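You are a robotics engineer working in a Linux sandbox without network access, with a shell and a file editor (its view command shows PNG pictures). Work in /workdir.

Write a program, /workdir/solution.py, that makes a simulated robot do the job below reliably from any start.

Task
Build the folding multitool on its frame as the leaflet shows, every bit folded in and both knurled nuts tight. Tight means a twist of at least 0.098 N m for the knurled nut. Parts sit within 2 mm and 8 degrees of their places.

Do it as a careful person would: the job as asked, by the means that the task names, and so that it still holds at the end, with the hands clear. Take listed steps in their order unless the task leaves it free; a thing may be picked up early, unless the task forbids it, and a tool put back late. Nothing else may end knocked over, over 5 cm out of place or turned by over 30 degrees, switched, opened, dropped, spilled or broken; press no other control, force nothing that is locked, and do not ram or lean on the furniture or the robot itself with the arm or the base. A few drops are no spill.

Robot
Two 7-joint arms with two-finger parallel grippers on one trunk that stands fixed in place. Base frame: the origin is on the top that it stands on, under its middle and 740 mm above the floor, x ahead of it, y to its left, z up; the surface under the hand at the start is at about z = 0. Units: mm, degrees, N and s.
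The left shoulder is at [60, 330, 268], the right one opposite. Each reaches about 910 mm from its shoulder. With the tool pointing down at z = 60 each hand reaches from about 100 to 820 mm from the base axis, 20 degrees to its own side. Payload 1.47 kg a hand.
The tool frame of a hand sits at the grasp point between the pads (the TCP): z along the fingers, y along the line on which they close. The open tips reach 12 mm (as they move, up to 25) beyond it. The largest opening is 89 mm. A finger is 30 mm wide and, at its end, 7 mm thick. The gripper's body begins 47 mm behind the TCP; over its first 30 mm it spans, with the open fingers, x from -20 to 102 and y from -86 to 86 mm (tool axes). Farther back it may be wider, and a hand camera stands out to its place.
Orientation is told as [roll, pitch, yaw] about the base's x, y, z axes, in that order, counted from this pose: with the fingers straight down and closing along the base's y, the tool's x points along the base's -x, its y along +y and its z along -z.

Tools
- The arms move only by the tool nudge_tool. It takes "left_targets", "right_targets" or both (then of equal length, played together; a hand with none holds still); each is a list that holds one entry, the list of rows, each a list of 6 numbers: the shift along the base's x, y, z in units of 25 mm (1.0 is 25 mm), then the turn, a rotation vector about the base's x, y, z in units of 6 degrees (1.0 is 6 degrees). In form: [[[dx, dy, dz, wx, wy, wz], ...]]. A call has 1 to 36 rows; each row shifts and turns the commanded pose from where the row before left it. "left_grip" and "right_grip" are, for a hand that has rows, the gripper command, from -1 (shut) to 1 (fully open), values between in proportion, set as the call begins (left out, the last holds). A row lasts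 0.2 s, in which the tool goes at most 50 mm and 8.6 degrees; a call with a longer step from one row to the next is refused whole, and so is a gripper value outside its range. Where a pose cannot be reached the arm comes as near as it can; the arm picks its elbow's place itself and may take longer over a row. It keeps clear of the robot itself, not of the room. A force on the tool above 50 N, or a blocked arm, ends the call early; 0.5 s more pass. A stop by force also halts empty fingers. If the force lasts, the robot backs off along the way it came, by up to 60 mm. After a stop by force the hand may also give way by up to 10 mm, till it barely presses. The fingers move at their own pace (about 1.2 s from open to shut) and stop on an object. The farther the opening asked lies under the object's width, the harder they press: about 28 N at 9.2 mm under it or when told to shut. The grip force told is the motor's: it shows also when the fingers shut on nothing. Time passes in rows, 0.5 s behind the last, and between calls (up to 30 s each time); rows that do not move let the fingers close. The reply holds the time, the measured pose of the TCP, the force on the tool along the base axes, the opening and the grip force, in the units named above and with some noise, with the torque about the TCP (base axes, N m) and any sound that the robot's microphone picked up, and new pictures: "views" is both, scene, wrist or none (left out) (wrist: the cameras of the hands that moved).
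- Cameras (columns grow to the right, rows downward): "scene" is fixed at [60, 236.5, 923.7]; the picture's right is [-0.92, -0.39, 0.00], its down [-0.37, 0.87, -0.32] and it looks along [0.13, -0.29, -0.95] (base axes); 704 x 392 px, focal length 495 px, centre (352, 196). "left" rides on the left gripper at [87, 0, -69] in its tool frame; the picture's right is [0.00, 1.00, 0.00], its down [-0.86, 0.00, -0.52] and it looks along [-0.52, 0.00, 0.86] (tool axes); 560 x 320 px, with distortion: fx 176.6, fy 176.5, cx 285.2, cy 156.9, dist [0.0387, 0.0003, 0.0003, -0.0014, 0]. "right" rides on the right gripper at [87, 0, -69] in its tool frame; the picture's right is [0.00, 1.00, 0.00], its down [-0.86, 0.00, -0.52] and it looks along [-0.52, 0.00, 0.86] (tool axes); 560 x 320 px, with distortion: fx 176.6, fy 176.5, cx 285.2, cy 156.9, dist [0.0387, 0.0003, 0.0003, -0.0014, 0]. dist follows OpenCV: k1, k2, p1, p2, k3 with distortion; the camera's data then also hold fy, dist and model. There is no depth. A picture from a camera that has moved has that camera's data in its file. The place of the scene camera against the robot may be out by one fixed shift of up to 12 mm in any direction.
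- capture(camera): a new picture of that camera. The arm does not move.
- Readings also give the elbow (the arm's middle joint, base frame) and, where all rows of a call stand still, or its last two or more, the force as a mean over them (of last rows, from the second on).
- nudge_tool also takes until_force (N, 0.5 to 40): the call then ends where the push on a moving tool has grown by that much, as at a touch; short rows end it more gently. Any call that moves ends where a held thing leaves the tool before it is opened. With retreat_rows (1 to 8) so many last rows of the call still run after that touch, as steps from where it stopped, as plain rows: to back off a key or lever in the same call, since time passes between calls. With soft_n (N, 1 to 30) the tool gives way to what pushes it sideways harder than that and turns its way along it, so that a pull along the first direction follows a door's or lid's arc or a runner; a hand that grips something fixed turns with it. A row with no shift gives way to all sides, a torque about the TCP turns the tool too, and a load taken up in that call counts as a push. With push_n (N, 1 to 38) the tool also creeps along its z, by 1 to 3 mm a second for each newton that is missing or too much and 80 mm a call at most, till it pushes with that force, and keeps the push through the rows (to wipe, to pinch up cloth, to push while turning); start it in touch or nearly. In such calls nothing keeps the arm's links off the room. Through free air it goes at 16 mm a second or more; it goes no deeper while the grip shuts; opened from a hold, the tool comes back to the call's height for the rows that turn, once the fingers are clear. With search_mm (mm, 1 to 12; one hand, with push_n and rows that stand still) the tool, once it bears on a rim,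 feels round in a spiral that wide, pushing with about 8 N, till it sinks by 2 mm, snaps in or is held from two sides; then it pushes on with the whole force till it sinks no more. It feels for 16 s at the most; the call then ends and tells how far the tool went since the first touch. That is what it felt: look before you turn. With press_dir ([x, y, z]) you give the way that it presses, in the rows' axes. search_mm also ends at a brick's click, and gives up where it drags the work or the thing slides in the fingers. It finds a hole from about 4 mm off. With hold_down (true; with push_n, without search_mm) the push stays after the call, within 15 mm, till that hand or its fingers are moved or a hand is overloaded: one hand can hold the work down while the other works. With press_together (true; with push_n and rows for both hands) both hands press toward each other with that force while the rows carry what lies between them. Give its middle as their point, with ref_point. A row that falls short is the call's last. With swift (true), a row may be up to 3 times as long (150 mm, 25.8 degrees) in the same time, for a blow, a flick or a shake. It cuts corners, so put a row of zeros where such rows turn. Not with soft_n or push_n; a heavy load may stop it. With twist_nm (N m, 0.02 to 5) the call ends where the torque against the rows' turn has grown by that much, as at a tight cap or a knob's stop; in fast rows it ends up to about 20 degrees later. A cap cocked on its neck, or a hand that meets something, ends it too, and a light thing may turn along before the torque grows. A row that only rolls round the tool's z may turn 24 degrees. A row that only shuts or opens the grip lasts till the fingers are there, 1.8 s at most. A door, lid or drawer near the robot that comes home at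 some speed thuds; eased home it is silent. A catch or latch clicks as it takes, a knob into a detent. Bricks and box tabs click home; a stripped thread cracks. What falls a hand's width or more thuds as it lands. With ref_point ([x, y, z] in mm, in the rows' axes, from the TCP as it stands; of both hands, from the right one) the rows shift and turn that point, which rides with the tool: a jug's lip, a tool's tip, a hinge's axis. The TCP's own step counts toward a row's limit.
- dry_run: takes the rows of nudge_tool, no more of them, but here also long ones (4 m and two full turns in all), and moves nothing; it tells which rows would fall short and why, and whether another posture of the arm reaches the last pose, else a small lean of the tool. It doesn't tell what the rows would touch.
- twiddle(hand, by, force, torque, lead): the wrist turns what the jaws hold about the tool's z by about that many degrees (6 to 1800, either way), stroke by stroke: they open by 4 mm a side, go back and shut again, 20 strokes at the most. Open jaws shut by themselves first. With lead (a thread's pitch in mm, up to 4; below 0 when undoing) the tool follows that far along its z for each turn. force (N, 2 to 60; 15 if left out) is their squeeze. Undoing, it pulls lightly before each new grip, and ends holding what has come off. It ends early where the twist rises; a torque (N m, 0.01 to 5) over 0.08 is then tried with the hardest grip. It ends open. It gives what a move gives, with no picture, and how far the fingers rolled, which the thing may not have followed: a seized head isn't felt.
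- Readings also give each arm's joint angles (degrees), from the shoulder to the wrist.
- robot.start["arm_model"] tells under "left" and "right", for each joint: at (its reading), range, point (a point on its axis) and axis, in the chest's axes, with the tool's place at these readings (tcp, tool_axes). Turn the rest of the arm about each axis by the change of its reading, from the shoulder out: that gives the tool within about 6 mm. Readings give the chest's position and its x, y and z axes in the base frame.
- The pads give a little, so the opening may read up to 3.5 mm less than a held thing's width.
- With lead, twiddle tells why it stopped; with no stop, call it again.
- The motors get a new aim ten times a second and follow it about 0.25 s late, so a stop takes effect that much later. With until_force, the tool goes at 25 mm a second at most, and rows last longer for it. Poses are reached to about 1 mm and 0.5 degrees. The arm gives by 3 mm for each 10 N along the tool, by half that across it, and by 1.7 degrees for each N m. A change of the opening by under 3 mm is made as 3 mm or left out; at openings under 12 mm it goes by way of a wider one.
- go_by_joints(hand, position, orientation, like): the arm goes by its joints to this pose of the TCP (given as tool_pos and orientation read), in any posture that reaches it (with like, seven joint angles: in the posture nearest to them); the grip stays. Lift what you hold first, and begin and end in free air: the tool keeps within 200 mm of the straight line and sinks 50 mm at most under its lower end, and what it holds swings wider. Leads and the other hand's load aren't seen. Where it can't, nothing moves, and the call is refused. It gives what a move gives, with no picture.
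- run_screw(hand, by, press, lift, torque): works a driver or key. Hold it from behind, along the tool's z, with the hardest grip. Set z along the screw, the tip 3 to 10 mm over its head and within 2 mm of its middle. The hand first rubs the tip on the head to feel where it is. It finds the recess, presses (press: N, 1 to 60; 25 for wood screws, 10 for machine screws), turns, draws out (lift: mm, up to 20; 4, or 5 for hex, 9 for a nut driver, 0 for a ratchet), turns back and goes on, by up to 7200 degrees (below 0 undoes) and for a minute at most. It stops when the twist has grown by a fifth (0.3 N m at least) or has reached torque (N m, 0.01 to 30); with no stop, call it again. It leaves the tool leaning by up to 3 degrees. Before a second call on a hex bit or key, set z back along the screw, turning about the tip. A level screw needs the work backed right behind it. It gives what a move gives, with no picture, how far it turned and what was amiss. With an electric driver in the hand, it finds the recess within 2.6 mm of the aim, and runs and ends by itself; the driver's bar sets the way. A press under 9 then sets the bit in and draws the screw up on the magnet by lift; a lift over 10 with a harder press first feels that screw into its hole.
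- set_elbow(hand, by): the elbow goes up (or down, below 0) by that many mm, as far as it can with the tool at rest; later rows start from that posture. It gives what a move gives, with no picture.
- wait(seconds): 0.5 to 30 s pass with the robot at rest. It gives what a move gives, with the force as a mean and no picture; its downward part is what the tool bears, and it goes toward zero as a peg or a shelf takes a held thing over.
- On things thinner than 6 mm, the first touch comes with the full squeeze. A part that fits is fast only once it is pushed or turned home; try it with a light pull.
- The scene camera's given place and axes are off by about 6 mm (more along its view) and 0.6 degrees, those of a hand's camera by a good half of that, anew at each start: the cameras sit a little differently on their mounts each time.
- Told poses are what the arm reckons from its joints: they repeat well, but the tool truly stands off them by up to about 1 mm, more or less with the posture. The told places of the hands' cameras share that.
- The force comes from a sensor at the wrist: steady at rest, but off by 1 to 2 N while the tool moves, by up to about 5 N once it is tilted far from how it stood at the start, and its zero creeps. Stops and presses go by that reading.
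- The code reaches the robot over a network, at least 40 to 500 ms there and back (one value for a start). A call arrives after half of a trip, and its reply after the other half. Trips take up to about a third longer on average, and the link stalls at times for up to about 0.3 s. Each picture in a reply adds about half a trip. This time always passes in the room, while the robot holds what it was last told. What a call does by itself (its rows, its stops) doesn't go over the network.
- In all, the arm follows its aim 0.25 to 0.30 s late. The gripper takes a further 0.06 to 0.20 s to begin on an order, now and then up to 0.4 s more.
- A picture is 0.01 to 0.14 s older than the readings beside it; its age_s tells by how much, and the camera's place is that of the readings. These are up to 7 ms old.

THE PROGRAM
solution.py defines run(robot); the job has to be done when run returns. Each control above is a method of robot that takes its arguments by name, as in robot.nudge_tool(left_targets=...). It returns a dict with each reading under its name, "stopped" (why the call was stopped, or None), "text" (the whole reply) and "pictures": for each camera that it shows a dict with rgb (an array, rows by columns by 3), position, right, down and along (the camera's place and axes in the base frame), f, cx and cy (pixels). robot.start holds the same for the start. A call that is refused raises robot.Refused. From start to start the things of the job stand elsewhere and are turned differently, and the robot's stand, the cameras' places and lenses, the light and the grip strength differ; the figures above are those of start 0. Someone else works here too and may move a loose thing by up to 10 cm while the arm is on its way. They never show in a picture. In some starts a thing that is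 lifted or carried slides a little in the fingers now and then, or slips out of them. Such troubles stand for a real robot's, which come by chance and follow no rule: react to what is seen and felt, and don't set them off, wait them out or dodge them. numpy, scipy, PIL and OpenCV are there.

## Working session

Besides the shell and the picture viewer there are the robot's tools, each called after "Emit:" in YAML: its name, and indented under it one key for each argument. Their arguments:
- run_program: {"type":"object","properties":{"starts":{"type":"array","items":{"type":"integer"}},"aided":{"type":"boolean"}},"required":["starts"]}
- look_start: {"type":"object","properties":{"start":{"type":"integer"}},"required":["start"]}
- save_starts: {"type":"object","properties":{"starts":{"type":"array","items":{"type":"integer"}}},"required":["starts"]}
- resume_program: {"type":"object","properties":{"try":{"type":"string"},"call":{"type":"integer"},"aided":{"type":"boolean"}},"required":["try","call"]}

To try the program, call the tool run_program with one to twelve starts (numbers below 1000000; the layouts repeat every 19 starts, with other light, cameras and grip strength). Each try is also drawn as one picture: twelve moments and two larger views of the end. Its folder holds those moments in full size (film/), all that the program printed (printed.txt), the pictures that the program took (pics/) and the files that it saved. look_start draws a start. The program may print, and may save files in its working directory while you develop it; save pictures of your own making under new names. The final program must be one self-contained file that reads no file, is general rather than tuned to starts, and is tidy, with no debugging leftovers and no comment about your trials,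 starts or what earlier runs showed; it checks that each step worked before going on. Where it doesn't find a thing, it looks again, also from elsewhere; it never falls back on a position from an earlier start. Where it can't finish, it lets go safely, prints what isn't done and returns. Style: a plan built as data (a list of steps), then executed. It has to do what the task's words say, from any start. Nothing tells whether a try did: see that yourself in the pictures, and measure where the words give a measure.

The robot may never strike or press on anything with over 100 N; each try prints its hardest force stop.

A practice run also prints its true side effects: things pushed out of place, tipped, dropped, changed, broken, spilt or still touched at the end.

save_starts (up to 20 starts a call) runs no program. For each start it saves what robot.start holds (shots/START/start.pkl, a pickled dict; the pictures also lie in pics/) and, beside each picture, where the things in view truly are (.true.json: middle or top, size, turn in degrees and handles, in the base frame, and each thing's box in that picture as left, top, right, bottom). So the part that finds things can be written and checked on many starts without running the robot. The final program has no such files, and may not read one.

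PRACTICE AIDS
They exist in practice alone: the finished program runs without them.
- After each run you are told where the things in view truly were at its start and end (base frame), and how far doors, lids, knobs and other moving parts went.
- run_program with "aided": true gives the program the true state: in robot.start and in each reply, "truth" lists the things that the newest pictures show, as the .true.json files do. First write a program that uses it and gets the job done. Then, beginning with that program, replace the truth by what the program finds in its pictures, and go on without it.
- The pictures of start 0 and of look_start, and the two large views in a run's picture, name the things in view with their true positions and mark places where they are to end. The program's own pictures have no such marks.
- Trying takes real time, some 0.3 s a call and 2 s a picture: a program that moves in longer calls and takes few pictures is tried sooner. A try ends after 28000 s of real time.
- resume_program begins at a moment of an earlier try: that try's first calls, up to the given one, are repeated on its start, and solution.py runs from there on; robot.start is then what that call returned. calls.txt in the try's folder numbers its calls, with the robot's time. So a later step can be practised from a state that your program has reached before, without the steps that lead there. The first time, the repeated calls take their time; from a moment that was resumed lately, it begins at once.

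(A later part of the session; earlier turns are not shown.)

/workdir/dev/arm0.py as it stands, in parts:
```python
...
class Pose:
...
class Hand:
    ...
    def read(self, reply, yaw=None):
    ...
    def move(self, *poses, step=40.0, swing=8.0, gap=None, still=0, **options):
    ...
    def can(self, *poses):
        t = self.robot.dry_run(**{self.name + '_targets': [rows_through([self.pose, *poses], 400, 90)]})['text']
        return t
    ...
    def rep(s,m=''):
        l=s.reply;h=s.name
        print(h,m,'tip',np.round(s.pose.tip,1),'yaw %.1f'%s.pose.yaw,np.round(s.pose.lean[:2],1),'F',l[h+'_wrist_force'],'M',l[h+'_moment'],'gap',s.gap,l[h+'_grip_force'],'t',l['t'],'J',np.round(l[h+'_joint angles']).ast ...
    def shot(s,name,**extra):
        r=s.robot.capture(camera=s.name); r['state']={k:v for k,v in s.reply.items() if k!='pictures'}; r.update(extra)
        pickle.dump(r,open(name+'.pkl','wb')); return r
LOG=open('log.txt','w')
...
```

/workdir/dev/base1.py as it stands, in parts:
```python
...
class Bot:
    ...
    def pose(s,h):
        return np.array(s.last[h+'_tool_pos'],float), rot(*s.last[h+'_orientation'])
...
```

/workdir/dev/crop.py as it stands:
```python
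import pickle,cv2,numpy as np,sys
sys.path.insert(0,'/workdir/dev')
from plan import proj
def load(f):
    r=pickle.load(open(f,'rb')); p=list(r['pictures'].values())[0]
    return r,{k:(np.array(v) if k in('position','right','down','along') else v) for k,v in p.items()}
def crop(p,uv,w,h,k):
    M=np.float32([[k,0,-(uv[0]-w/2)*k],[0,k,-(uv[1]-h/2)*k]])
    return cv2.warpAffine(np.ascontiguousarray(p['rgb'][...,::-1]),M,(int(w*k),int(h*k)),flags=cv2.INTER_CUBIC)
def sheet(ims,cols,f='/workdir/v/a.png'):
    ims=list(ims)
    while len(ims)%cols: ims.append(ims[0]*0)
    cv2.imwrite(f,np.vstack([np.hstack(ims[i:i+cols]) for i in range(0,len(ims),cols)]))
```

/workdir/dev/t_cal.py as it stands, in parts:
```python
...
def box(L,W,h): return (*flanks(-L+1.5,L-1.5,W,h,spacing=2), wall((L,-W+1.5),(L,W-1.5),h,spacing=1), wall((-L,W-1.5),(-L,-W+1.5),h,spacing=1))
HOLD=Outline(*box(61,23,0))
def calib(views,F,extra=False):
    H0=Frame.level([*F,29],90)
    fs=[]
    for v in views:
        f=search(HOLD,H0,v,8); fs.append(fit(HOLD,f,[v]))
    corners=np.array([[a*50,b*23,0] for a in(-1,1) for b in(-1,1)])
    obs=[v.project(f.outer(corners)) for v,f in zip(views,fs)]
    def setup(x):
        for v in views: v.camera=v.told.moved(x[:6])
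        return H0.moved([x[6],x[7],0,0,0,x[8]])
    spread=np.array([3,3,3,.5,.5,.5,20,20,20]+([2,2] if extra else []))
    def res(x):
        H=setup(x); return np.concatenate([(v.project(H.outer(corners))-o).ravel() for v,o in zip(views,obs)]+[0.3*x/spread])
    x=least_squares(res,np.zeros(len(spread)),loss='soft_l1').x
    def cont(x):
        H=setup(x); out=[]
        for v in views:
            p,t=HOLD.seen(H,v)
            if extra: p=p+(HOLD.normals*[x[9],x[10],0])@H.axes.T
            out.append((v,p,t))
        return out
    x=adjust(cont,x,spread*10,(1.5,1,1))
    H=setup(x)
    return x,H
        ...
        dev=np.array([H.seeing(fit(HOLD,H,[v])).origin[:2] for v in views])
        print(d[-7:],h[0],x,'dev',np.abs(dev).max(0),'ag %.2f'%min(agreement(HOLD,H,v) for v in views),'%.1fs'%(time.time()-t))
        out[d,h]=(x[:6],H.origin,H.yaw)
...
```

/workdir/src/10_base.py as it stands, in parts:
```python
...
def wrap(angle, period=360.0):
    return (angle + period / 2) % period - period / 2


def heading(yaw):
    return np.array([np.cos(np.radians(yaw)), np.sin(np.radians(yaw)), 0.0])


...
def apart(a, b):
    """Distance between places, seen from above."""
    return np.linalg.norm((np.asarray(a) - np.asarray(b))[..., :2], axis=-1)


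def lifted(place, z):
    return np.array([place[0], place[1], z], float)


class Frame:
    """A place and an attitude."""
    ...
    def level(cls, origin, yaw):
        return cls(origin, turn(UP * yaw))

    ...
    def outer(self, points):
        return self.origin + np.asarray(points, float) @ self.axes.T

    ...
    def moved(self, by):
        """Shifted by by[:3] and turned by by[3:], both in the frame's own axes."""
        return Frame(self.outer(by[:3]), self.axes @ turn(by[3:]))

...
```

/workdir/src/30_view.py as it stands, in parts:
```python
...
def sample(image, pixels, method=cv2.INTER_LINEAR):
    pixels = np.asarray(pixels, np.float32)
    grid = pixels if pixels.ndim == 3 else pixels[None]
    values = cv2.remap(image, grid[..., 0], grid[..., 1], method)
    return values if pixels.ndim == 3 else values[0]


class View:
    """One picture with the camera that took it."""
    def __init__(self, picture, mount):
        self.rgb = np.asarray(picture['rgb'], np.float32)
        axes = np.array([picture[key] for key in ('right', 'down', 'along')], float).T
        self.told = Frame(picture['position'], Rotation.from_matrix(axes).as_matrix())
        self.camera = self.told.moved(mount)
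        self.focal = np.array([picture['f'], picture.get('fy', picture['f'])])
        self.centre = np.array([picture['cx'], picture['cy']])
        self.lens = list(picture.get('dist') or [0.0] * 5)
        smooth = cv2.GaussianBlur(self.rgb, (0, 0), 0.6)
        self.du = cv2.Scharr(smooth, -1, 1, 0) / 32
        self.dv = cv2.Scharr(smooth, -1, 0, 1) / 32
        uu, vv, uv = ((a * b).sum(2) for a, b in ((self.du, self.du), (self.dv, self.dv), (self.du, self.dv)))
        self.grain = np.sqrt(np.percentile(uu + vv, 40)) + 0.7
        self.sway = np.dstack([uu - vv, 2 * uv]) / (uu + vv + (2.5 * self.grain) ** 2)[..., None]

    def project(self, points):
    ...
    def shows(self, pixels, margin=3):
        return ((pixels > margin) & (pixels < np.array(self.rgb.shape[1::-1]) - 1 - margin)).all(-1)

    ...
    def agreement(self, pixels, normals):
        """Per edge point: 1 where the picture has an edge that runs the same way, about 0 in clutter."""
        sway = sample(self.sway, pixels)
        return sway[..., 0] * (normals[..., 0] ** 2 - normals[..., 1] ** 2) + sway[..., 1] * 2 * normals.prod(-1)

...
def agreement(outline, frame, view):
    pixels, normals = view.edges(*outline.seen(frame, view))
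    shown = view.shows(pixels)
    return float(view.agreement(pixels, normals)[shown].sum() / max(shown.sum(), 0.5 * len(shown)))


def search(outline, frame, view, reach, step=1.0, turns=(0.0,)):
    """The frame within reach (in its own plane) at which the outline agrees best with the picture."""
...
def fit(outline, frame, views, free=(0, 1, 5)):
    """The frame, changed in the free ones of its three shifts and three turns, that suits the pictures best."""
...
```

```bash
cd /workdir; sed -i "s/self.lens = list(picture.get('dist') or \[0.0\] \* 5)/self.lens = np.zeros(5) if picture.get('dist') is None else picture['dist']/" src/30_view.py; python dev/t_cal.py
```

```text
start19 l [-0.64  1.8   0.26  0.39  0.4   0.1   0.3  -3.39 -0.21 -0.59 -0.27] dev [0.7 0.4] ag 0.46 1.4s
start19 r [ 3.18  6.36  5.42  0.14  0.01 -0.08 -0.7  -0.66  0.01  0.29 -1.18] dev [0.55 1.89] ag 0.26 0.9s
start22 l [-4.99  3.32  0.18 -0.16  1.05  4.22 -0.01 -1.53 -3.38 -0.43 -0.35] dev [0.52 0.52] ag 0.27 0.9s
start22 r [-1.43  4.44  0.05  0.42  0.39  0.2   0.38 -1.82 -0.08 -0.57 -0.2 ] dev [0.59 0.3 ] ag 0.44 0.8s
start23 l [-2.11  2.85  2.46  0.06  0.35 -0.21  0.08 -2.96 -0.22 -1.08 -0.35] dev [1.43 0.58] ag 0.46 0.9s
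start23 r [-0.04  3.09  3.13  0.25  0.15 -0.19 -0.56 -3.06  0.05 -0.57 -0.32] dev [0.87 0.43] ag 0.45 0.9s
start25 l [-2.17 -0.75  0.87 -0.5   0.71  2.47 -0.35 -2.63 -2.22 -0.46 -0.05] dev [2.55 0.26] ag 0.28 1.2s
start25 r [-3.54 10.88  1.26  1.37  1.39  0.77 -0.19 -2.1  -0.02 -0.42  0.13] dev [2.12 1.53] ag 0.43 1.1s
start26 l [ 1.81 -3.25 -2.44 -0.76  0.11  0.67 -3.75 -1.16 -0.89  0.42 -0.45] dev [1.5  1.34] ag 0.24 0.9s
start26 r [-0.38  4.9   5.79 -0.7   0.3  -0.4   1.08 -1.67  0.01 -1.2  -1.58] dev [1.38 1.95] ag 0.24 1.1s
start28 l [-0.26  3.64  0.73 -0.16  0.24  2.27 -0.65 -1.61 -1.86 -0.39 -0.09] dev [2.37 0.77] ag 0.27 1.1s
start28 r [ 5.49  0.21 -0.74 -0.06 -0.67 -3.66  0.01 -0.22  3.23 -0.23 -0.58] dev [1.21 0.75] ag 0.30 1.0s
start29 l [-0.14  5.18  1.31  1.3   0.04  0.27  1.31 -2.08 -0.06 -0.57 -0.54] dev [0.71 1.85] ag 0.25 1.1s
start29 r [-5.05 -2.79 -3.5  -0.27  0.06 -0.02 -1.46 -2.43  0.09  0.36 -0.48] dev [0.68 1.24] ag 0.27 1.1s
start30 l [ 0.39 -4.02  1.86  0.43 -1.6  -0.77 -0.03 -1.4  -0.17 -0.88 -0.78] dev [1.49 1.93] ag 0.09 1.0s
start30 r [ 1.26 -4.42 -3.09 -1.17  0.32  0.34 -0.58  0.2  -0.22 -0.25 -0.57] dev [2.65 0.84] ag 0.26 0.9s
start31 l [ 6.29  3.09  6.79 -0.17 -0.5  -2.28  0.98  0.59  1.38 -0.54 -0.82] dev [0.56 1.11] ag 0.17 1.2s
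start31 r [ 2.69 -1.15  4.06 -0.07  0.53 -0.11 -0.5  -1.96  0.03 -1.4  -0.83] dev [1.38 0.97] ag 0.35 1.4s
start34 l [-1.43  3.88  3.91 -0.24  0.56 -0.01 -0.21 -2.1   0.2  -1.18 -0.31] dev [1.3  0.88] ag 0.42 1.2s
start34 r [-1.15 -3.54  8.08 -0.66  0.2  -0.44  1.   -1.4   0.13 -1.62 -1.76] dev [1.94 1.82] ag 0.16 1.1s
start35 l [ 1.99  1.53  0.57  0.34  0.18  1.32  0.79 -2.73 -0.94 -0.55 -0.03] dev [1.59 1.5 ] ag 0.37 1.3s
start35 r [-0.22 -0.63  2.6  -0.19  0.29 -0.03 -0.7  -3.78 -0.04 -1.43 -0.38] dev [1.5  0.56] ag 0.33 1.0s
start36 l [-1.44  2.4  -5.85  0.53  0.52 -0.52 -1.83 -3.04  0.06  1.16  0.5 ] dev [1.97 0.64] ag 0.33 1.1s
start36 r [ 0.18 -0.6   0.51 -0.06  0.2   0.16  0.29 -4.23  0.02 -1.37 -0.17] dev [1.47 0.27] ag 0.32 1.1s
start13 l [ 3.19 12.35  8.46  4.96 -0.01 -1.32 -3.25 -4.13  0.91 -1.07 -0.89] dev [3.69 1.8 ] ag 0.10 0.9s
start13 r [-4.95 -0.02  3.79  0.53  0.07  1.41 -1.01 -1.55 -1.19 -1.7  -1.22] dev [1.95 2.69] ag 0.18 0.9s
start14 l [-3.51  2.18  5.84  1.02  1.29 -0.55  0.61  0.5   1.17 -2.37 -1.09] dev [2.57 2.97] ag 0.26 1.3s
start14 r [-0.65  0.24  3.68  0.42  0.16 -0.3   0.41 -2.54  0.51 -1.32 -1.53] dev [1.56 1.58] ag 0.33 1.3s
_start2 l [-0.01  5.02  0.36  1.82 -0.2  -0.41 -0.09 -0.57  0.16 -0.27 -0.34] dev [0.45 2.79] ag 0.31 1.0s
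_start2 r [20.33 10.69  7.77  5.17 -1.29 -9.79  0.54 -0.55  7.39 -2.49 -1.59] dev [2.62 1.77] ag 0.02 1.0s
_start5 l [ 4.72  0.87  1.52  0.43  0.7   0.12  1.28 -0.8   0.26 -1.18 -1.57] dev [1.37 1.72] ag 0.47 1.1s
_start5 r [ 7.48  5.36  6.85  1.75 -1.61 -0.15  0.81 -0.75 -0.88 -1.3  -1.44] dev [2.5  3.43] ag 0.24 1.1s
```

```bash
cd /workdir; cat > dev/t_dim.py <<'E'
import sys; sys.path.insert(0,'dev')
from t_cal import *
def planv(v,c,hx,hy,z,res,grid=10):
    X,Y=np.meshgrid(np.arange(hx,-hx,-res),np.arange(hy,-hy,-res),indexing='ij')
    im=sample(v.rgb,v.project(np.stack([X+c[0],Y+c[1],X*0+z],-1)),cv2.INTER_CUBIC).clip(0,255).astype('u1')[...,::-1].copy()
    if grid:
      for a in range(-200,200,grid):
        for b in range(-200,200,grid): cv2.circle(im,(int((hy-b)/res),int((hx-a)/res)),1,(0,0,255) if a and b else (255,255,0),-1)
    return im
if __name__=='__main__':
  ims=[]
  for n in ('cal_left2','cal_left3','cal_left4','cal_right0','cal_right3','cal_right5'):
    r,p=load(f'runs/014_start22/{n}.pkl'); v=View(p,np.zeros(6)); ims.append(planv(v,(260,45),35,75,29,0.2))
  sheet(ims,2)
E
python dev/t_dim.py
```

```text
(no output)
```

View /workdir/v/a.png

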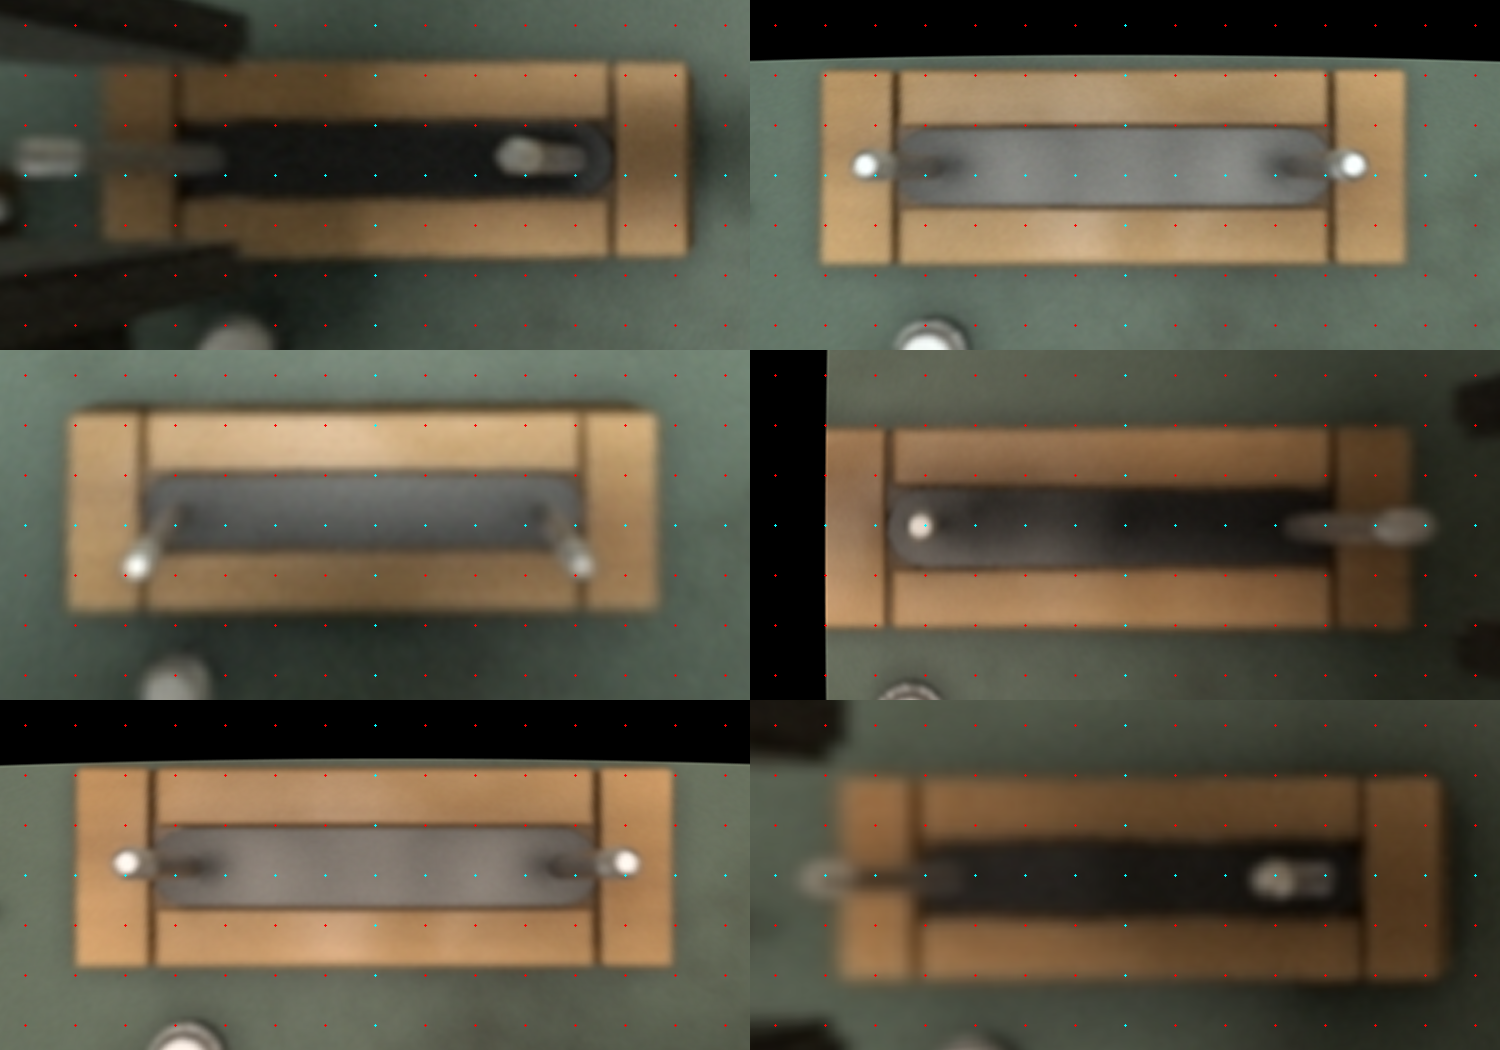

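```bash
cd /workdir; sed -i 's/box(61,23,0)/box(59,19.8,0)/; s/a\*50,b\*23/a*50,b*20/' dev/t_cal.py; python dev/t_cal.py
```

```text
start19 l [-0.7   1.62  0.27  0.39  0.4   0.05  1.68 -0.74 -0.12  0.04  0.19] dev [2.67 0.21] ag 0.62 0.9s
start19 r [ 3.87  4.93  4.71  0.15  0.33  0.26 -1.01 -0.23 -0.07  0.43 -0.06] dev [0.86 0.27] ag 0.71 0.9s
start22 l [ 2.01  3.47 -2.48  0.08  0.23  0.18 -0.4  -0.28 -0.01  0.81 -0.01] dev [1.54 0.16] ag 0.74 1.3s
start22 r [-1.37  2.28  0.79 -0.03  0.38  0.33  0.12  0.84 -0.07  0.68  0.01] dev [1.4  0.23] ag 0.71 0.8s
start23 l [-2.31  2.22  2.83 -0.08  0.43 -0.32  0.27 -0.2  -0.07  0.64 -0.02] dev [0.94 0.23] ag 0.69 0.8s
start23 r [-0.2   1.14  4.26 -0.14  0.19  0.01 -0.93 -0.42 -0.01  0.61 -0.06] dev [0.89 0.14] ag 0.68 0.8s
start25 l [ 2.14 -1.66 -0.72 -0.48  0.23 -0.31 -0.61 -0.78  0.13  0.62 -0.04] dev [1.02 0.25] ag 0.64 0.8s
start25 r [ 1.15  6.45  0.12 -0.09  0.08 -0.04 -0.14  0.36  0.05  0.8  -0.01] dev [0.93 0.18] ag 0.68 0.8s
start26 l [ 3.01 -0.73 -5.01 -0.15  0.01 -0.26 -1.18  1.45 -0.03  0.94  0.06] dev [0.98 0.27] ag 0.65 0.9s
start26 r [-0.24  4.93  5.86 -0.7   0.26 -0.39  1.05 -0.18 -0.01  0.78  0.13] dev [1.17 0.28] ag 0.64 1.0s
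start28 l [ 3.67  2.94 -0.1  -0.08 -0.22  0.02 -0.88  0.35  0.06  0.8   0.02] dev [0.91 0.15] ag 0.67 0.7s
start28 r [-0.99 -0.28 -3.18  0.01  0.15  0.12  0.28  0.75  0.25  0.82  0.06] dev [1.25 0.1 ] ag 0.70 0.8s
start29 l [ 0.47  0.26 -3.79 -0.42 -0.15  0.07 -0.07  1.09  0.1   0.57 -0.15] dev [0.56 0.17] ag 0.78 0.9s
start29 r [-3.76 -2.08 -5.16 -0.1  -0.34  0.01  0.59  0.12  0.01  0.63 -0.05] dev [0.9  0.03] ag 0.70 0.8s
start30 l [-6.4  -1.74 -7.91 -0.1   0.25  0.04 -0.64  0.97 -0.04  0.65  0.03] dev [1.31 0.15] ag 0.68 0.9s
start30 r [ -2.32  -1.91 -10.27  -0.23   0.35   0.07   0.42   0.14  -0.11   0.6   -0.02] dev [0.79 0.45] ag 0.71 0.9s
start31 l [-10.39   7.67   7.59   2.07   3.66   1.55  -0.69  -1.64   0.11   0.68   0.36] dev [2.55 1.45] ag 0.17 1.0s
start31 r [ 2.84 -0.76  3.63  0.01  0.5  -0.15 -0.59  0.46  0.16  0.67 -0.  ] dev [1.49 0.14] ag 0.70 1.0s
start34 l [-1.43  4.02  3.92 -0.18  0.55 -0.01 -0.2   0.72  0.21  0.84  0.08] dev [1.08 0.36] ag 0.63 0.8s
start34 r [-1.78 -1.85  6.52 -0.39  0.36  0.14 -2.4   0.27 -0.25 -1.58  0.15] dev [2.62 0.66] ag 0.36 1.1s
start35 l [ 4.21 -0.33  0.73 -0.03 -0.2   0.11  1.05 -0.18 -0.02  0.73 -0.03] dev [1.36 0.22] ag 0.71 0.9s
start35 r [-0.16 -0.55  2.42 -0.17  0.28  0.02 -0.74 -0.92 -0.05  0.62 -0.04] dev [0.95 0.17] ag 0.74 1.0s
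start36 l [-1.44  0.74 -5.41  0.1   0.52 -0.72  0.24  0.41  0.26  0.92  0.05] dev [1.01 0.2 ] ag 0.67 0.8s
start36 r [ 0.01 -0.6   0.2  -0.07  0.24  0.22  0.29 -1.1   0.05  0.71 -0.09] dev [0.95 0.19] ag 0.66 0.8s
start13 l [  4.04 -10.34  -1.2   -1.49  -0.47  -0.66   0.06  -0.36   0.16  -1.96  -0.83] dev [2.22 0.93] ag 0.32 1.0s
start13 r [-4.65  0.28 -1.45 -0.01  0.16  0.17 -0.95  0.02  0.06  1.01 -0.01] dev [1.52 0.05] ag 0.73 0.9s
start14 l [ 1.72 -0.44  0.53  0.07 -0.11 -0.35  0.65  0.45  0.37  0.96 -0.02] dev [1.19 0.25] ag 0.77 0.9s
start14 r [-0.08  1.2   2.77  0.57  0.05 -0.44  2.25 -0.76  0.69 -0.71  0.08] dev [1.31 0.25] ag 0.56 0.9s
_start2 l [-0.74 -0.2  -2.77 -0.02  0.23 -0.22 -0.05  1.05  0.07  0.98 -0.01] dev [1.05 0.18] ag 0.75 0.9s
_start2 r [ 1.67 -3.1  -7.54  0.44  0.16 -0.33  0.58 -0.56  0.08  0.77 -0.07] dev [1.07 0.2 ] ag 0.79 0.9s
_start5 l [ 4.03  1.02  1.35  0.43  0.74  0.49  1.27  0.86 -0.02  0.89 -0.01] dev [1.   0.15] ag 0.86 0.9s
_start5 r [ 1.04  1.26 -2.03 -0.45  0.15  0.1   0.76 -0.72 -0.24  0.93  0.02] dev [0.94 0.27] ag 0.83 0.9s
```

```bash
cd /workdir; python - <<'E'
s=open('dev/t_cal.py').read()
s=s.replace('box(59,19.8,0)','box(59.9,19.85,0)')
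s=s.replace("f=search(HOLD,H0,v,8); fs.append(fit(HOLD,f,[v]))","""c=[search(HOLD,H0.moved([0,0,dz,0,0,0]),v,13) for dz in(-10,-5,0,5,10)]
        f=max(c,key=lambda f:agreement(HOLD,f,v)); fs.append(fit(HOLD,f,[v],(0,1,2,5)))""")
s=s.replace("np.abs(dev).max(0)","dev[:,0],np.abs(dev[:,1]).max().round(2)")
open('dev/t_cal.py','w').write(s)
E
python dev/t_cal.py
```

```text
start19 l [-0.73 -0.15  1.18 -0.01  0.42 -0.09  0.65 -0.81 -0.03 -0.26 -0.05] dev [ 0.08 -0.33  0.36 -0.11  0.    0.2   0.08] 0.26 ag 0.76 1.4s
start19 r [ 3.86  4.94  4.71  0.15  0.33  0.26 -1.01 -0.23 -0.07 -0.47 -0.11] dev [ 0.87  0.43 -0.58  0.38 -0.24  0.02 -0.04] 0.32 ag 0.69 1.7s
start22 l [ 0.57  1.53 -3.33 -0.06  0.25 -0.09 -0.45 -0.24  0.19  1.65  1.48] dev [-1.09  0.2  -1.65  1.88  1.71  1.66  1.8 ] 2.0 ag 0.14 1.9s
start22 r [-1.36  2.29  0.79 -0.03  0.38  0.33  0.12  0.84 -0.07 -0.22 -0.04] dev [ 0.17  0.32 -0.37  0.06  0.02 -0.41  0.14] 0.22 ag 0.72 1.4s
start23 l [-2.33  2.21  2.83 -0.08  0.43 -0.32  0.26 -0.2  -0.07 -0.26 -0.07] dev [-0.21 -0.21  0.25  0.1  -0.28 -0.24 -0.03] 0.25 ag 0.74 1.5s
start23 r [-0.19  1.15  4.27 -0.14  0.19  0.01 -0.93 -0.42 -0.   -0.29 -0.11] dev [ 0.2   0.29 -0.34  0.13 -0.12 -0.3  -0.14] 0.14 ag 0.71 1.3s
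start25 l [ 2.14 -1.64 -0.6  -0.47  0.23 -0.31 -0.61 -0.78  0.12 -0.32 -0.09] dev [ 0.08 -0.58  0.32 -0.05  0.02  0.29  0.18] 0.27 ag 0.75 1.5s
start25 r [ 1.15  6.45  0.12 -0.09  0.08 -0.04 -0.14  0.36  0.05 -0.1  -0.06] dev [-0.03  0.09 -0.09 -0.03  0.2   0.02 -0.11] 0.17 ag 0.75 1.4s
start26 l [ 3.01 -0.73 -5.01 -0.15  0.01 -0.26 -1.18  1.45 -0.03  0.04  0.01] dev [-0.05  0.03  0.12 -0.11  0.03  0.08  0.04] 0.33 ag 0.76 1.8s
start26 r [-0.25  4.9   5.87 -0.71  0.26 -0.39  1.05 -0.18 -0.01 -0.13  0.08] dev [-0.02  0.28 -0.12 -0.03  0.05 -0.17 -0.07] 0.22 ag 0.67 1.7s
start28 l [ 3.67  2.93 -0.09 -0.08 -0.23  0.02 -0.88  0.36  0.07 -0.1  -0.03] dev [-0.17 -0.12  0.05  0.06 -0.19  0.04  0.07] 0.15 ag 0.72 1.8s
start28 r [-0.98 -0.28 -3.18  0.01  0.15  0.12  0.28  0.75  0.25 -0.08  0.01] dev [-0.08  0.34 -0.09 -0.01  0.04 -0.4   0.11] 0.14 ag 0.78 2.1s
start29 l [ 0.48  0.27 -3.78 -0.41 -0.15  0.06 -0.07  1.1   0.11 -0.33 -0.19] dev [ 0.28 -0.36  0.43  0.02 -0.01 -0.26  0.36] 0.19 ag 0.78 2.1s
start29 r [-3.76 -2.07 -5.16 -0.09 -0.34  0.01  0.59  0.12  0.01 -0.27 -0.1 ] dev [-0.39  0.41 -0.15  0.01  0.09 -0.34  0.32] 0.07 ag 0.73 2.2s
start30 l [-6.42 -1.52 -8.25 -0.07  0.25  0.06 -0.67  0.99 -0.04 -0.11  0.02] dev [ 0.42 -0.34  0.01 -0.01 -0.06  0.48 -0.25] 0.13 ag 0.72 1.9s
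start30 r [ -2.33  -1.48 -11.18  -0.17   0.34   0.09   0.48   0.17  -0.09   0.    -0.02] dev [-0.05  0.46  0.01  0.02 -0.02  0.02 -0.08] 0.17 ag 0.74 2.2s
start31 l [ 1.69  3.67  9.62  0.13  0.06 -0.46  1.19  0.58  0.16 -0.24 -0.09] dev [-0.19 -0.21  0.24 -0.03  0.06  0.06 -0.28] 0.42 ag 0.69 1.5s
start31 r [ 2.99 -1.2   3.77 -0.1   0.45 -0.17 -0.48  0.44  0.15 -0.23 -0.09] dev [ 0.04  0.25 -0.26  0.03 -0.01  0.04  0.31] 0.13 ag 0.75 1.4s
start34 l [-1.45  4.02  3.93 -0.19  0.55 -0.01 -0.2   0.72  0.21 -0.07  0.02] dev [ 0.18 -0.07  0.07 -0.07  0.03  0.1  -0.03] 0.39 ag 0.69 1.5s
start34 r [-0.88 -3.75  8.26 -0.72  0.1  -0.27  0.94  0.14 -0.04 -0.55 -0.14] dev [ 0.97  0.51 -0.51 -0.9  -0.07  0.56 -0.21] 0.34 ag 0.70 1.8s
start35 l [ 4.22 -0.33  0.74 -0.03 -0.2   0.11  1.05 -0.17 -0.02 -0.17 -0.08] dev [ 0.18 -0.35  0.17  0.07 -0.1  -0.02 -0.46] 0.21 ag 0.75 2.0s
start35 r [-0.21 -0.51  2.49 -0.16  0.3   0.03 -0.75 -0.92 -0.06 -0.3  -0.08] dev [ 0.11  0.4  -0.23 -0.01 -0.1   0.07  0.06] 0.11 ag 0.74 2.1s
start36 l [-1.44  0.74 -5.41  0.1   0.52 -0.72  0.24  0.41  0.25  0.02 -0.  ] dev [ 0.05 -0.02  0.02 -0.25  0.09 -0.19  0.11] 0.21 ag 0.78 2.1s
start36 r [ 0.   -0.59  0.21 -0.07  0.24  0.23  0.29 -1.09  0.06 -0.19 -0.14] dev [-0.04  0.34 -0.21  0.05 -0.17  0.05 -0.08] 0.2 ag 0.73 1.5s
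start13 l [  2.73  -1.68 -12.59  -0.08   0.06  -1.18   0.92  -0.37   0.73  -0.01  -0.06] dev [-0.06  0.04 -0.22 -0.48  0.05  0.04  0.05  0.08] 0.28 ag 0.86 1.7s
start13 r [-4.63  0.28 -1.45 -0.01  0.16  0.16 -0.95  0.02  0.06  0.11 -0.06] dev [-0.25  0.02  0.63 -0.18  0.01 -0.23  0.07  0.01] 0.05 ag 0.81 1.7s
start14 l [ 1.71 -0.44  0.53  0.07 -0.11 -0.35  0.65  0.45  0.37  0.06 -0.07] dev [-0.01  0.04 -0.29  0.11 -0.12 -0.05 -0.05  0.05] 0.27 ag 0.88 1.7s
start14 r [ 0.1   0.54  3.25  0.45  0.07 -0.63  0.4  -0.78  0.85 -0.04 -0.06] dev [ 0.05 -0.07 -0.09  0.21  0.1  -0.26  0.    0.03] 0.25 ag 0.83 2.2s
_start2 l [-0.75 -0.2  -2.76 -0.02  0.23 -0.21 -0.05  1.05  0.07  0.08 -0.05] dev [-0.03  0.08 -0.05 -0.36  0.06 -0.22  0.05  0.07] 0.16 ag 0.82 2.1s
_start2 r [ 1.64 -3.09 -7.54  0.45  0.17 -0.32  0.58 -0.56  0.07 -0.12 -0.12] dev [-0.18  0.1  -0.09  0.06 -0.19 -0.42 -0.23  0.15] 0.18 ag 0.82 1.9s
_start5 l [ 4.05  1.02  1.36  0.43  0.74  0.49  1.27  0.86 -0.02 -0.01 -0.06] dev [-0.11 -0.01 -0.1  -0.06  0.14  0.24 -0.04 -0.01] 0.14 ag 0.91 1.6s
_start5 r [ 1.06  1.26 -2.04 -0.45  0.15  0.09  0.76 -0.72 -0.23  0.03 -0.03] dev [ 0.01 -0.04 -0.02  0.32 -0.03  0.05 -0.02 -0.04] 0.27 ag 0.86 1.6s
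```

```bash
cd /workdir; cat > dev/t_post.py <<'E'
import sys; sys.path.insert(0,'dev')
from t_dim import *
cal=pickle.load(open('dev/cal.pkl','rb'))
ims=[]
for d in sorted(glob.glob('runs/014_start*')):
  for h,s in(('left',1),('right',-1)):
    m,o,yaw=cal[d,h]; H=Frame.level(o,yaw)
    for i,e in((0,-37*s),(1,37*s),(3,37),(6,37*s)):
        r,p=load(f'{d}/cal_{h}{i}.pkl'); v=View(p,m); c=H.outer([e,0,0])
        ims.append(planv(v,c,7,7,65,0.14,5))
sheet(ims,16)
E
python dev/t_post.py
```

```text
(no output)
```

View /workdir/v/a.png

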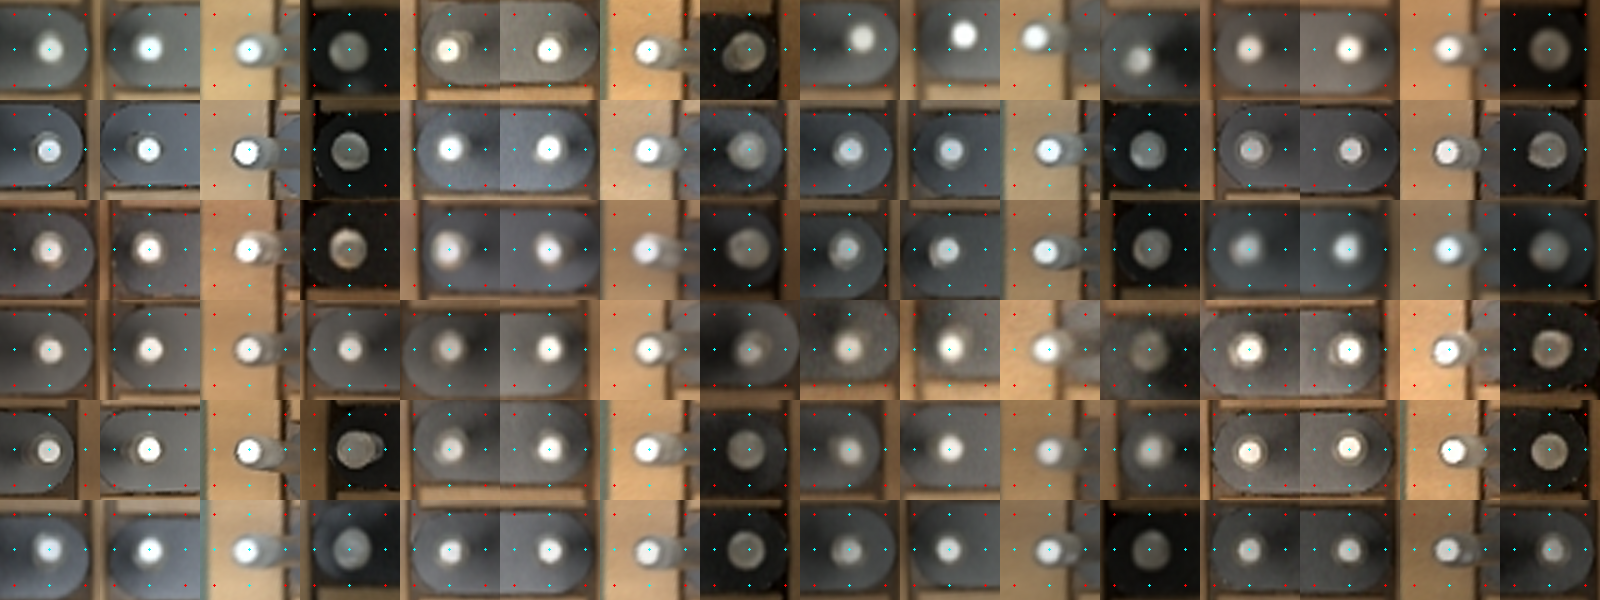

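```bash
cd /workdir; cat > dev/t_col.py <<'E'
import sys; sys.path.insert(0,'dev')
from t_dim import *
cal=pickle.load(open('dev/cal.pkl','rb'))
eyes=dict(blue=(45,245),green=(-10,145),red=(-65,245),purple=(100,145),orange=(-10,245))
sp=[(-17,-110),(-17,-155),(-65,-110),(-65,-155),(-65,-200)]
D={}; boards=[]
for d in sorted(glob.glob('runs/014_start*')):
  for f in sorted(glob.glob(d+'/*.pkl')):
    r,p=load(f); h=list(r['pictures'])[0]
    if (d[-2:],h)==('22','left'): continue
    m,o,yaw=cal[d,h]; v=View(p,m); F=lifted(o,0)
    def col(pts):
        pts=np.array(pts,float); px=v.project(pts); ok=v.shows(px)&(px[:,1]<175)&(apart(pts,v.camera.origin)<300)
        return sample(v.rgb,px)[ok]
    g=np.array([(x,y,9) for x in range(-100,150,10) for y in range(-270,270,10)])+F
    b=col(g)
    if len(b)<30: continue
    b=np.median(b,0); boards.append(b)
    def add(n,pts):
        c=col(pts)
        if len(c)==len(pts): D.setdefault(n,[]).append(np.median(c,0)/b)
    for n,e in eyes.items():
        add(n,[F+[e[0],e[1]-k,26] for k in(10,13,16,19)]); add('shaft',[F+[e[0],e[1]-k,26] for k in(30,35,40)])
    for e in sp: add('brass',[F+[*e,26]+4.3*heading(a) for a in range(0,360,45)])
    for k in(-20,20): add('plate',[F+[95+i,-160+k,25] for i in(-3,0,3)]); add('holder',[F+[14,k+i,29] for i in(-3,0,3)])
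    for t in r['truth']:
        if 'nut' in t['name']: add('nut',[np.array(t['centre'])+[0,0,3]+3.5*heading(a) for a in range(0,360,60)])
    for e in [(-130,0),(-130,100),(0,-300),(50,300)]: add('table',[F+[*e,0]])
    for e in [(80,0),(-80,0),(30,-200),(130,200),(50,100),(30,-90)]: add('board',[F+[*e,9]])
boards=np.array(boards); print('board',np.percentile(boards,[2,50,98],axis=0), np.percentile(np.log(boards[:,[0,2]]/boards[:,1:2]),[0,2,50,98,100],axis=0))
im=np.zeros((800,1600,3),'u1')+255
cols=dict(blue=(255,0,0),green=(0,160,0),red=(0,0,255),purple=(200,0,160),orange=(0,130,255),brass=(0,200,200),plate=(0,0,0),holder=(60,100,140),nut=(200,200,0),table=(160,190,220),board=(90,110,60),shaft=(190,190,190))
for n,c in D.items():
    c=np.array(c)*[88,110,100]; hsv=cv2.cvtColor(c[None].astype('f4'),cv2.COLOR_RGB2HSV)[0]
    H=wrap(hsv[:,0]-np.median(hsv[:,0]))+np.median(hsv[:,0])
    print(n.ljust(7),len(c),'H',np.percentile(H,[1,10,50,90,99]).round(),'S',np.percentile(hsv[:,1],[1,10,50,90,99]),'V',np.percentile(hsv[:,2],[1,10,50,90,99]).round())
    for k,(h,s,V) in zip(c,hsv):
        cv2.circle(im,(int(400+390*s*np.cos(np.radians(h))),int(400-390*s*np.sin(np.radians(h)))),2,cols[n],-1)
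        if 10<h<70: cv2.circle(im,(int(800+(h-10)*13),int(800-800*s)),2,cols[n],-1)
cv2.imwrite('v/a.png',im)
E
python dev/t_col.py
```

```text
board [[ 62.23  68.19  59.33]
 [ 91.22 102.33  89.49]
 [120.51 133.33 117.74]] [[-0.23 -0.24]
 [-0.22 -0.21]
 [-0.11 -0.14]
 [ 0.01 -0.04]
 [ 0.06 -0.03]]
holder  328 H [35. 37. 40. 46. 53.] S [0.21 0.25 0.37 0.45 0.5 ] V [ 82.  99. 134. 187. 199.]
table   219 H [38. 40. 43. 52. 74.] S [0.24 0.29 0.35 0.39 0.44] V [ 81. 119. 158. 185. 234.]
board   604 H [118. 145. 155. 162. 170.] S [0.16 0.18 0.2  0.24 0.3 ] V [ 47.  77. 111. 135. 159.]
green   91 H [132. 135. 137. 138. 140.] S [0.54 0.6  0.63 0.66 0.67] V [ 77.  96. 140. 164. 248.]
shaft   355 H [103. 144. 175. 195. 200.] S [0.05 0.06 0.09 0.14 0.19] V [119. 156. 202. 244. 275.]
purple  45 H [266. 268. 270. 272. 277.] S [0.43 0.5  0.55 0.56 0.57] V [131. 142. 156. 230. 242.]
nut     139 H [ 75. 132. 179. 199. 206.] S [0.04 0.06 0.09 0.17 0.22] V [107. 139. 204. 262. 303.]
brass   479 H [44. 45. 47. 52. 82.] S [0.27 0.48 0.58 0.64 0.66] V [ 90. 114. 153. 205. 276.]
blue    48 H [215. 218. 219. 220. 220.] S [0.6  0.68 0.71 0.75 0.76] V [106. 137. 171. 222. 285.]
red     51 H [-2. -0.  3.  4.  5.] S [0.44 0.55 0.67 0.75 0.76] V [142. 176. 202. 229. 261.]
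orange  49 H [22. 22. 23. 28. 43.] S [0.33 0.61 0.78 0.82 0.85] V [137. 171. 203. 240. 297.]
plate   98 H [ 95. 146. 177. 200. 217.] S [0.02 0.04 0.08 0.11 0.13] V [36. 41. 51. 82. 96.]
```

View /workdir/v/a.png

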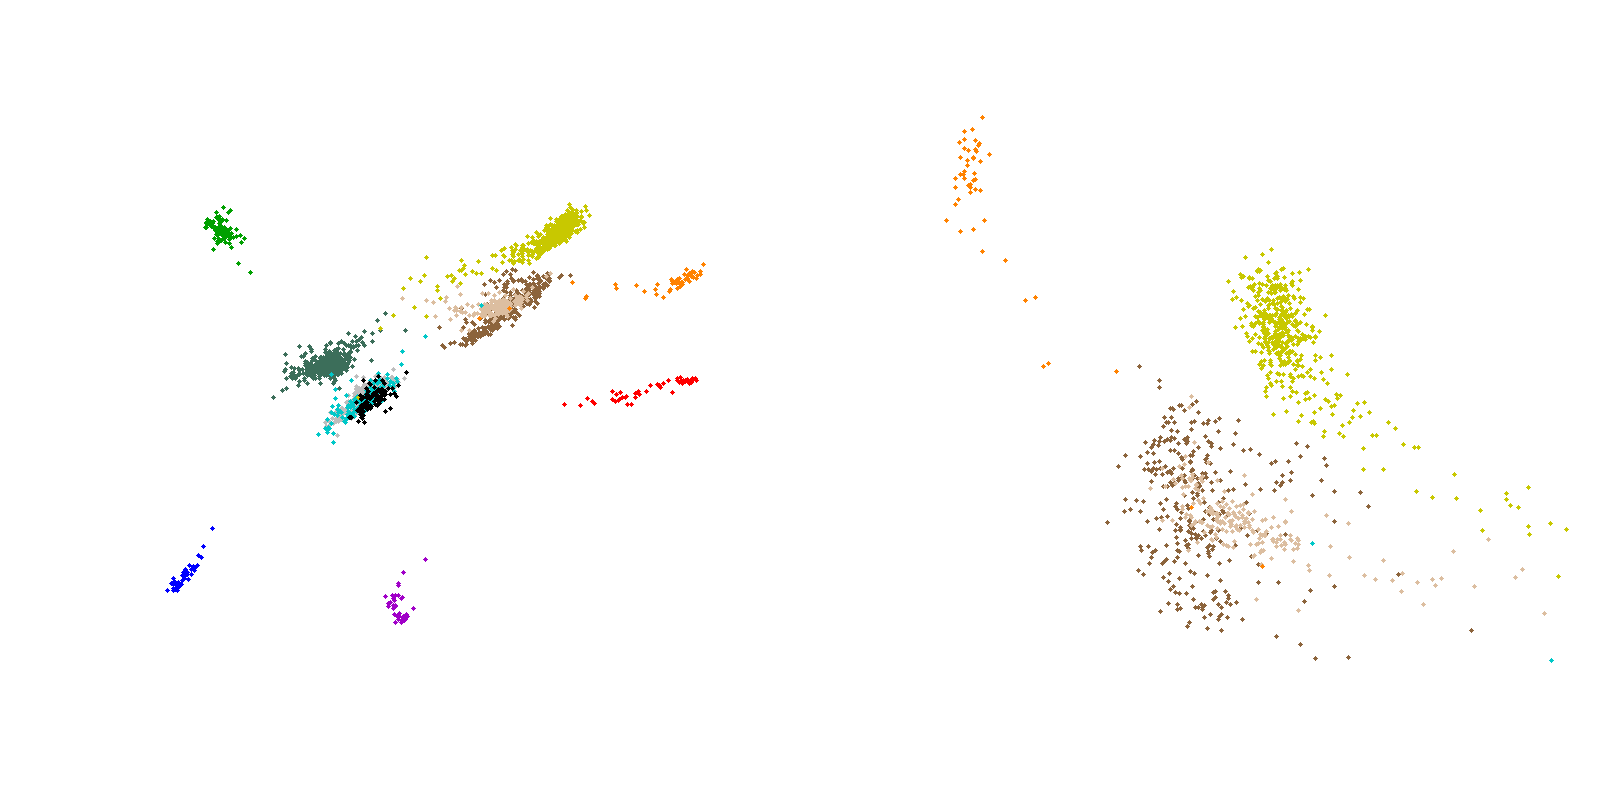

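```bash
cd /workdir; cat > dev/exp4.py <<'E'
def run(robot):
    L,R=Hand(robot,'left'),Hand(robot,'right')
    L.move(Pose([330,200,330],0)); R.move(Pose([330,-200,330],0))
    # the left camera looks level toward -y
    p=Pose([300,150,200],0,[0,0,0]); p=Pose([300,170,190],270,[-59,0,0]); print(L.can(p),file=LOG); L.move(Pose([300,200,250],180),p); L.rep()
    for i,(yaw,gap) in enumerate([(0,24),(0,0),(0,89),(-90,24),(-180,24)]):
        R.move(Pose([300,-130,130],yaw),gap=gap,still=6); R.rep(); L.shot('hand%d'%i,other=(R.pose.tip,R.pose.axes,R.gap))
E
cat dev/arm0.py dev/exp4.py > solution.py
python - <<'E'
import sys; sys.path.insert(0,'dev')
from t_dim import *
cal=pickle.load(open('dev/cal.pkl','rb'))
ims=[]
for d in sorted(glob.glob('runs/014_start*')):
  m,o,yaw=cal[d,'right']
  for f in sorted(glob.glob(d+'/nut?.pkl'))+[d+'/svR1.pkl']:
    r,p=load(f); v=View(p,m)
    n=[t['centre'] for t in r['truth'] if 'nut' in t['name']]
    if not n: continue
    c=min(n,key=lambda c:apart(c,v.camera.origin)+(0 if 'nut' in f else c[2]*30))
    ims.append(planv(v,c,16,16,c[2]+5,0.2,0)); cv2.putText(ims[-1],d[-2:]+f[-8:-4],(2,12),0,0.45,(0,255,255))
sheet(ims,9)
E
```

```text
(no output)
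```

View /workdir/v/a.png

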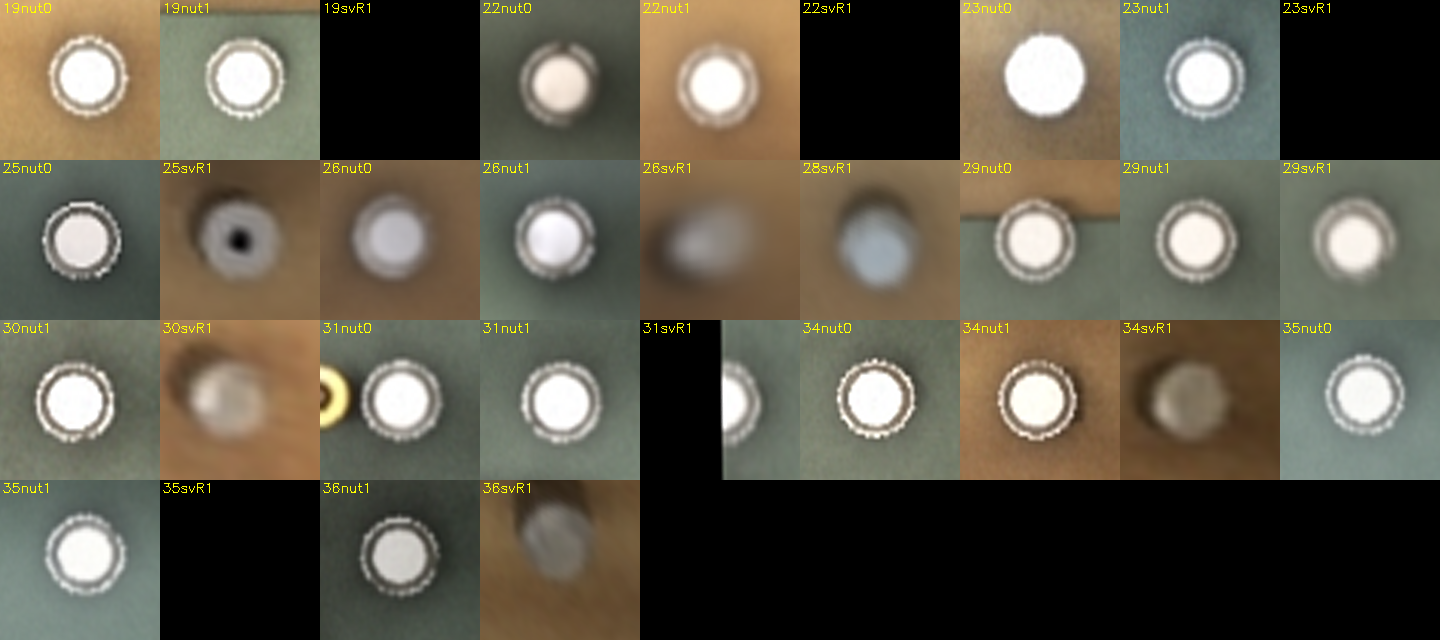

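Emit:
run_program:
  starts: [4]

```text
start 4: the program ran to its end; ended at 32 s after 16 calls; force stops 0; side effects: none; picture: runs/015_start4/film.png
truly, at the start (base frame, mm): blue hex bit middle [355.0, 164.0, 24.0], turned -90.0 degrees; brass spacer middle [245.0, -165.0, 24.0], turned -90.0 degrees; green star bit middle [300.0, 64.0, 24.0], turned -90.0 degrees; brass spacer middle [245.0, -210.0, 24.0], turned -90.0 degrees; red hex bit middle [245.0, 163.0, 24.0], turned -90.0 degrees; brass spacer middle [245.0, -255.0, 24.0], turned -90.0 degrees; purple cross bit middle [410.0, 64.0, 24.0], turned -90.0 degrees; brass spacer middle [293.0, -165.0, 24.0], turned -90.0 degrees; orange hex bit middle [300.0, 164.0, 24.0], turned -90.0 degrees; brass spacer middle [293.0, -210.0, 24.0], turned -90.0 degrees; black side plate middle [405.0, -215.0, 23.0], turned -90.0 degrees; knurled nut middle [176.0, 40.0, 5.0], turned -53.0 degrees; knurled nut middle [432.0, -294.0, 14.0], turned 58.0 degrees; multitool frame middle [310.0, -55.0, 45.0], turned -90.0 degrees; multitool job board middle [335.0, -55.0, 14.0], turned -90.0 degrees; multitool leaflet middle [589.0, -85.0, 133.0], turned -89.0 degrees
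truly, at the end (base frame, mm): blue hex bit middle [355.0, 164.0, 24.0], turned -90.0 degrees; brass spacer middle [245.0, -165.0, 24.0], turned -90.0 degrees; green star bit middle [300.0, 64.0, 24.0], turned -90.0 degrees; brass spacer middle [245.0, -210.0, 24.0], turned -90.0 degrees; red hex bit middle [245.0, 163.0, 24.0], turned -90.0 degrees; brass spacer middle [245.0, -255.0, 24.0], turned -90.0 degrees; purple cross bit middle [410.0, 64.0, 24.0], turned -90.0 degrees; brass spacer middle [293.0, -165.0, 24.0], turned -90.0 degrees; orange hex bit middle [300.0, 164.0, 24.0], turned -90.0 degrees; brass spacer middle [293.0, -210.0, 24.0], turned -90.0 degrees; black side plate middle [405.0, -215.0, 23.0], turned -90.0 degrees; knurled nut middle [176.0, 40.0, 5.0], turned -53.0 degrees; multitool frame middle [310.0, -55.0, 45.0], turned -90.0 degrees; multitool job board middle [335.0, -55.0, 14.0], turned -90.0 degrees; multitool leaflet middle [589.0, -85.0, 133.0], turned -89.0 degrees
```

```bash
cd /workdir; python - <<'E'
import sys; sys.path.insert(0,'dev')
from t_dim import *
ims=[]
for i in (0,2,3):
    r,p=load(f'runs/015_start4/hand{i}.pkl'); v=View(p,np.zeros(6)); tip,ax,gap=r['other']; res=0.45
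    A,B=np.meshgrid(np.arange(125,-125,-res),np.arange(240,-20,-res))
    P=tip+np.stack([A,A*0,B],-1)
    im=sample(v.rgb,v.project(P),cv2.INTER_CUBIC).clip(0,255); im=((im/255)**0.6*255).astype('u1')[...,::-1].copy()
    for a in range(-120,130,20):
        for b in range(0,240,20): cv2.circle(im,(int((125-a)/res),int((240-b)/res)),1,(0,0,255) if a and b%100 else (255,255,0),-1)
    ims.append(im); print(v.camera.origin,tip,gap)
sheet(ims,3)
E
```

```text
[300.5 296.4 162.6] [ 299.06 -128.36  129.8 ] 23.5
[300.5 296.5 162.5] [ 300.43 -130.    129.9 ] 88.4
[300.5 296.5 162.5] [ 299.6 -129.8  129.5] 24.4
```

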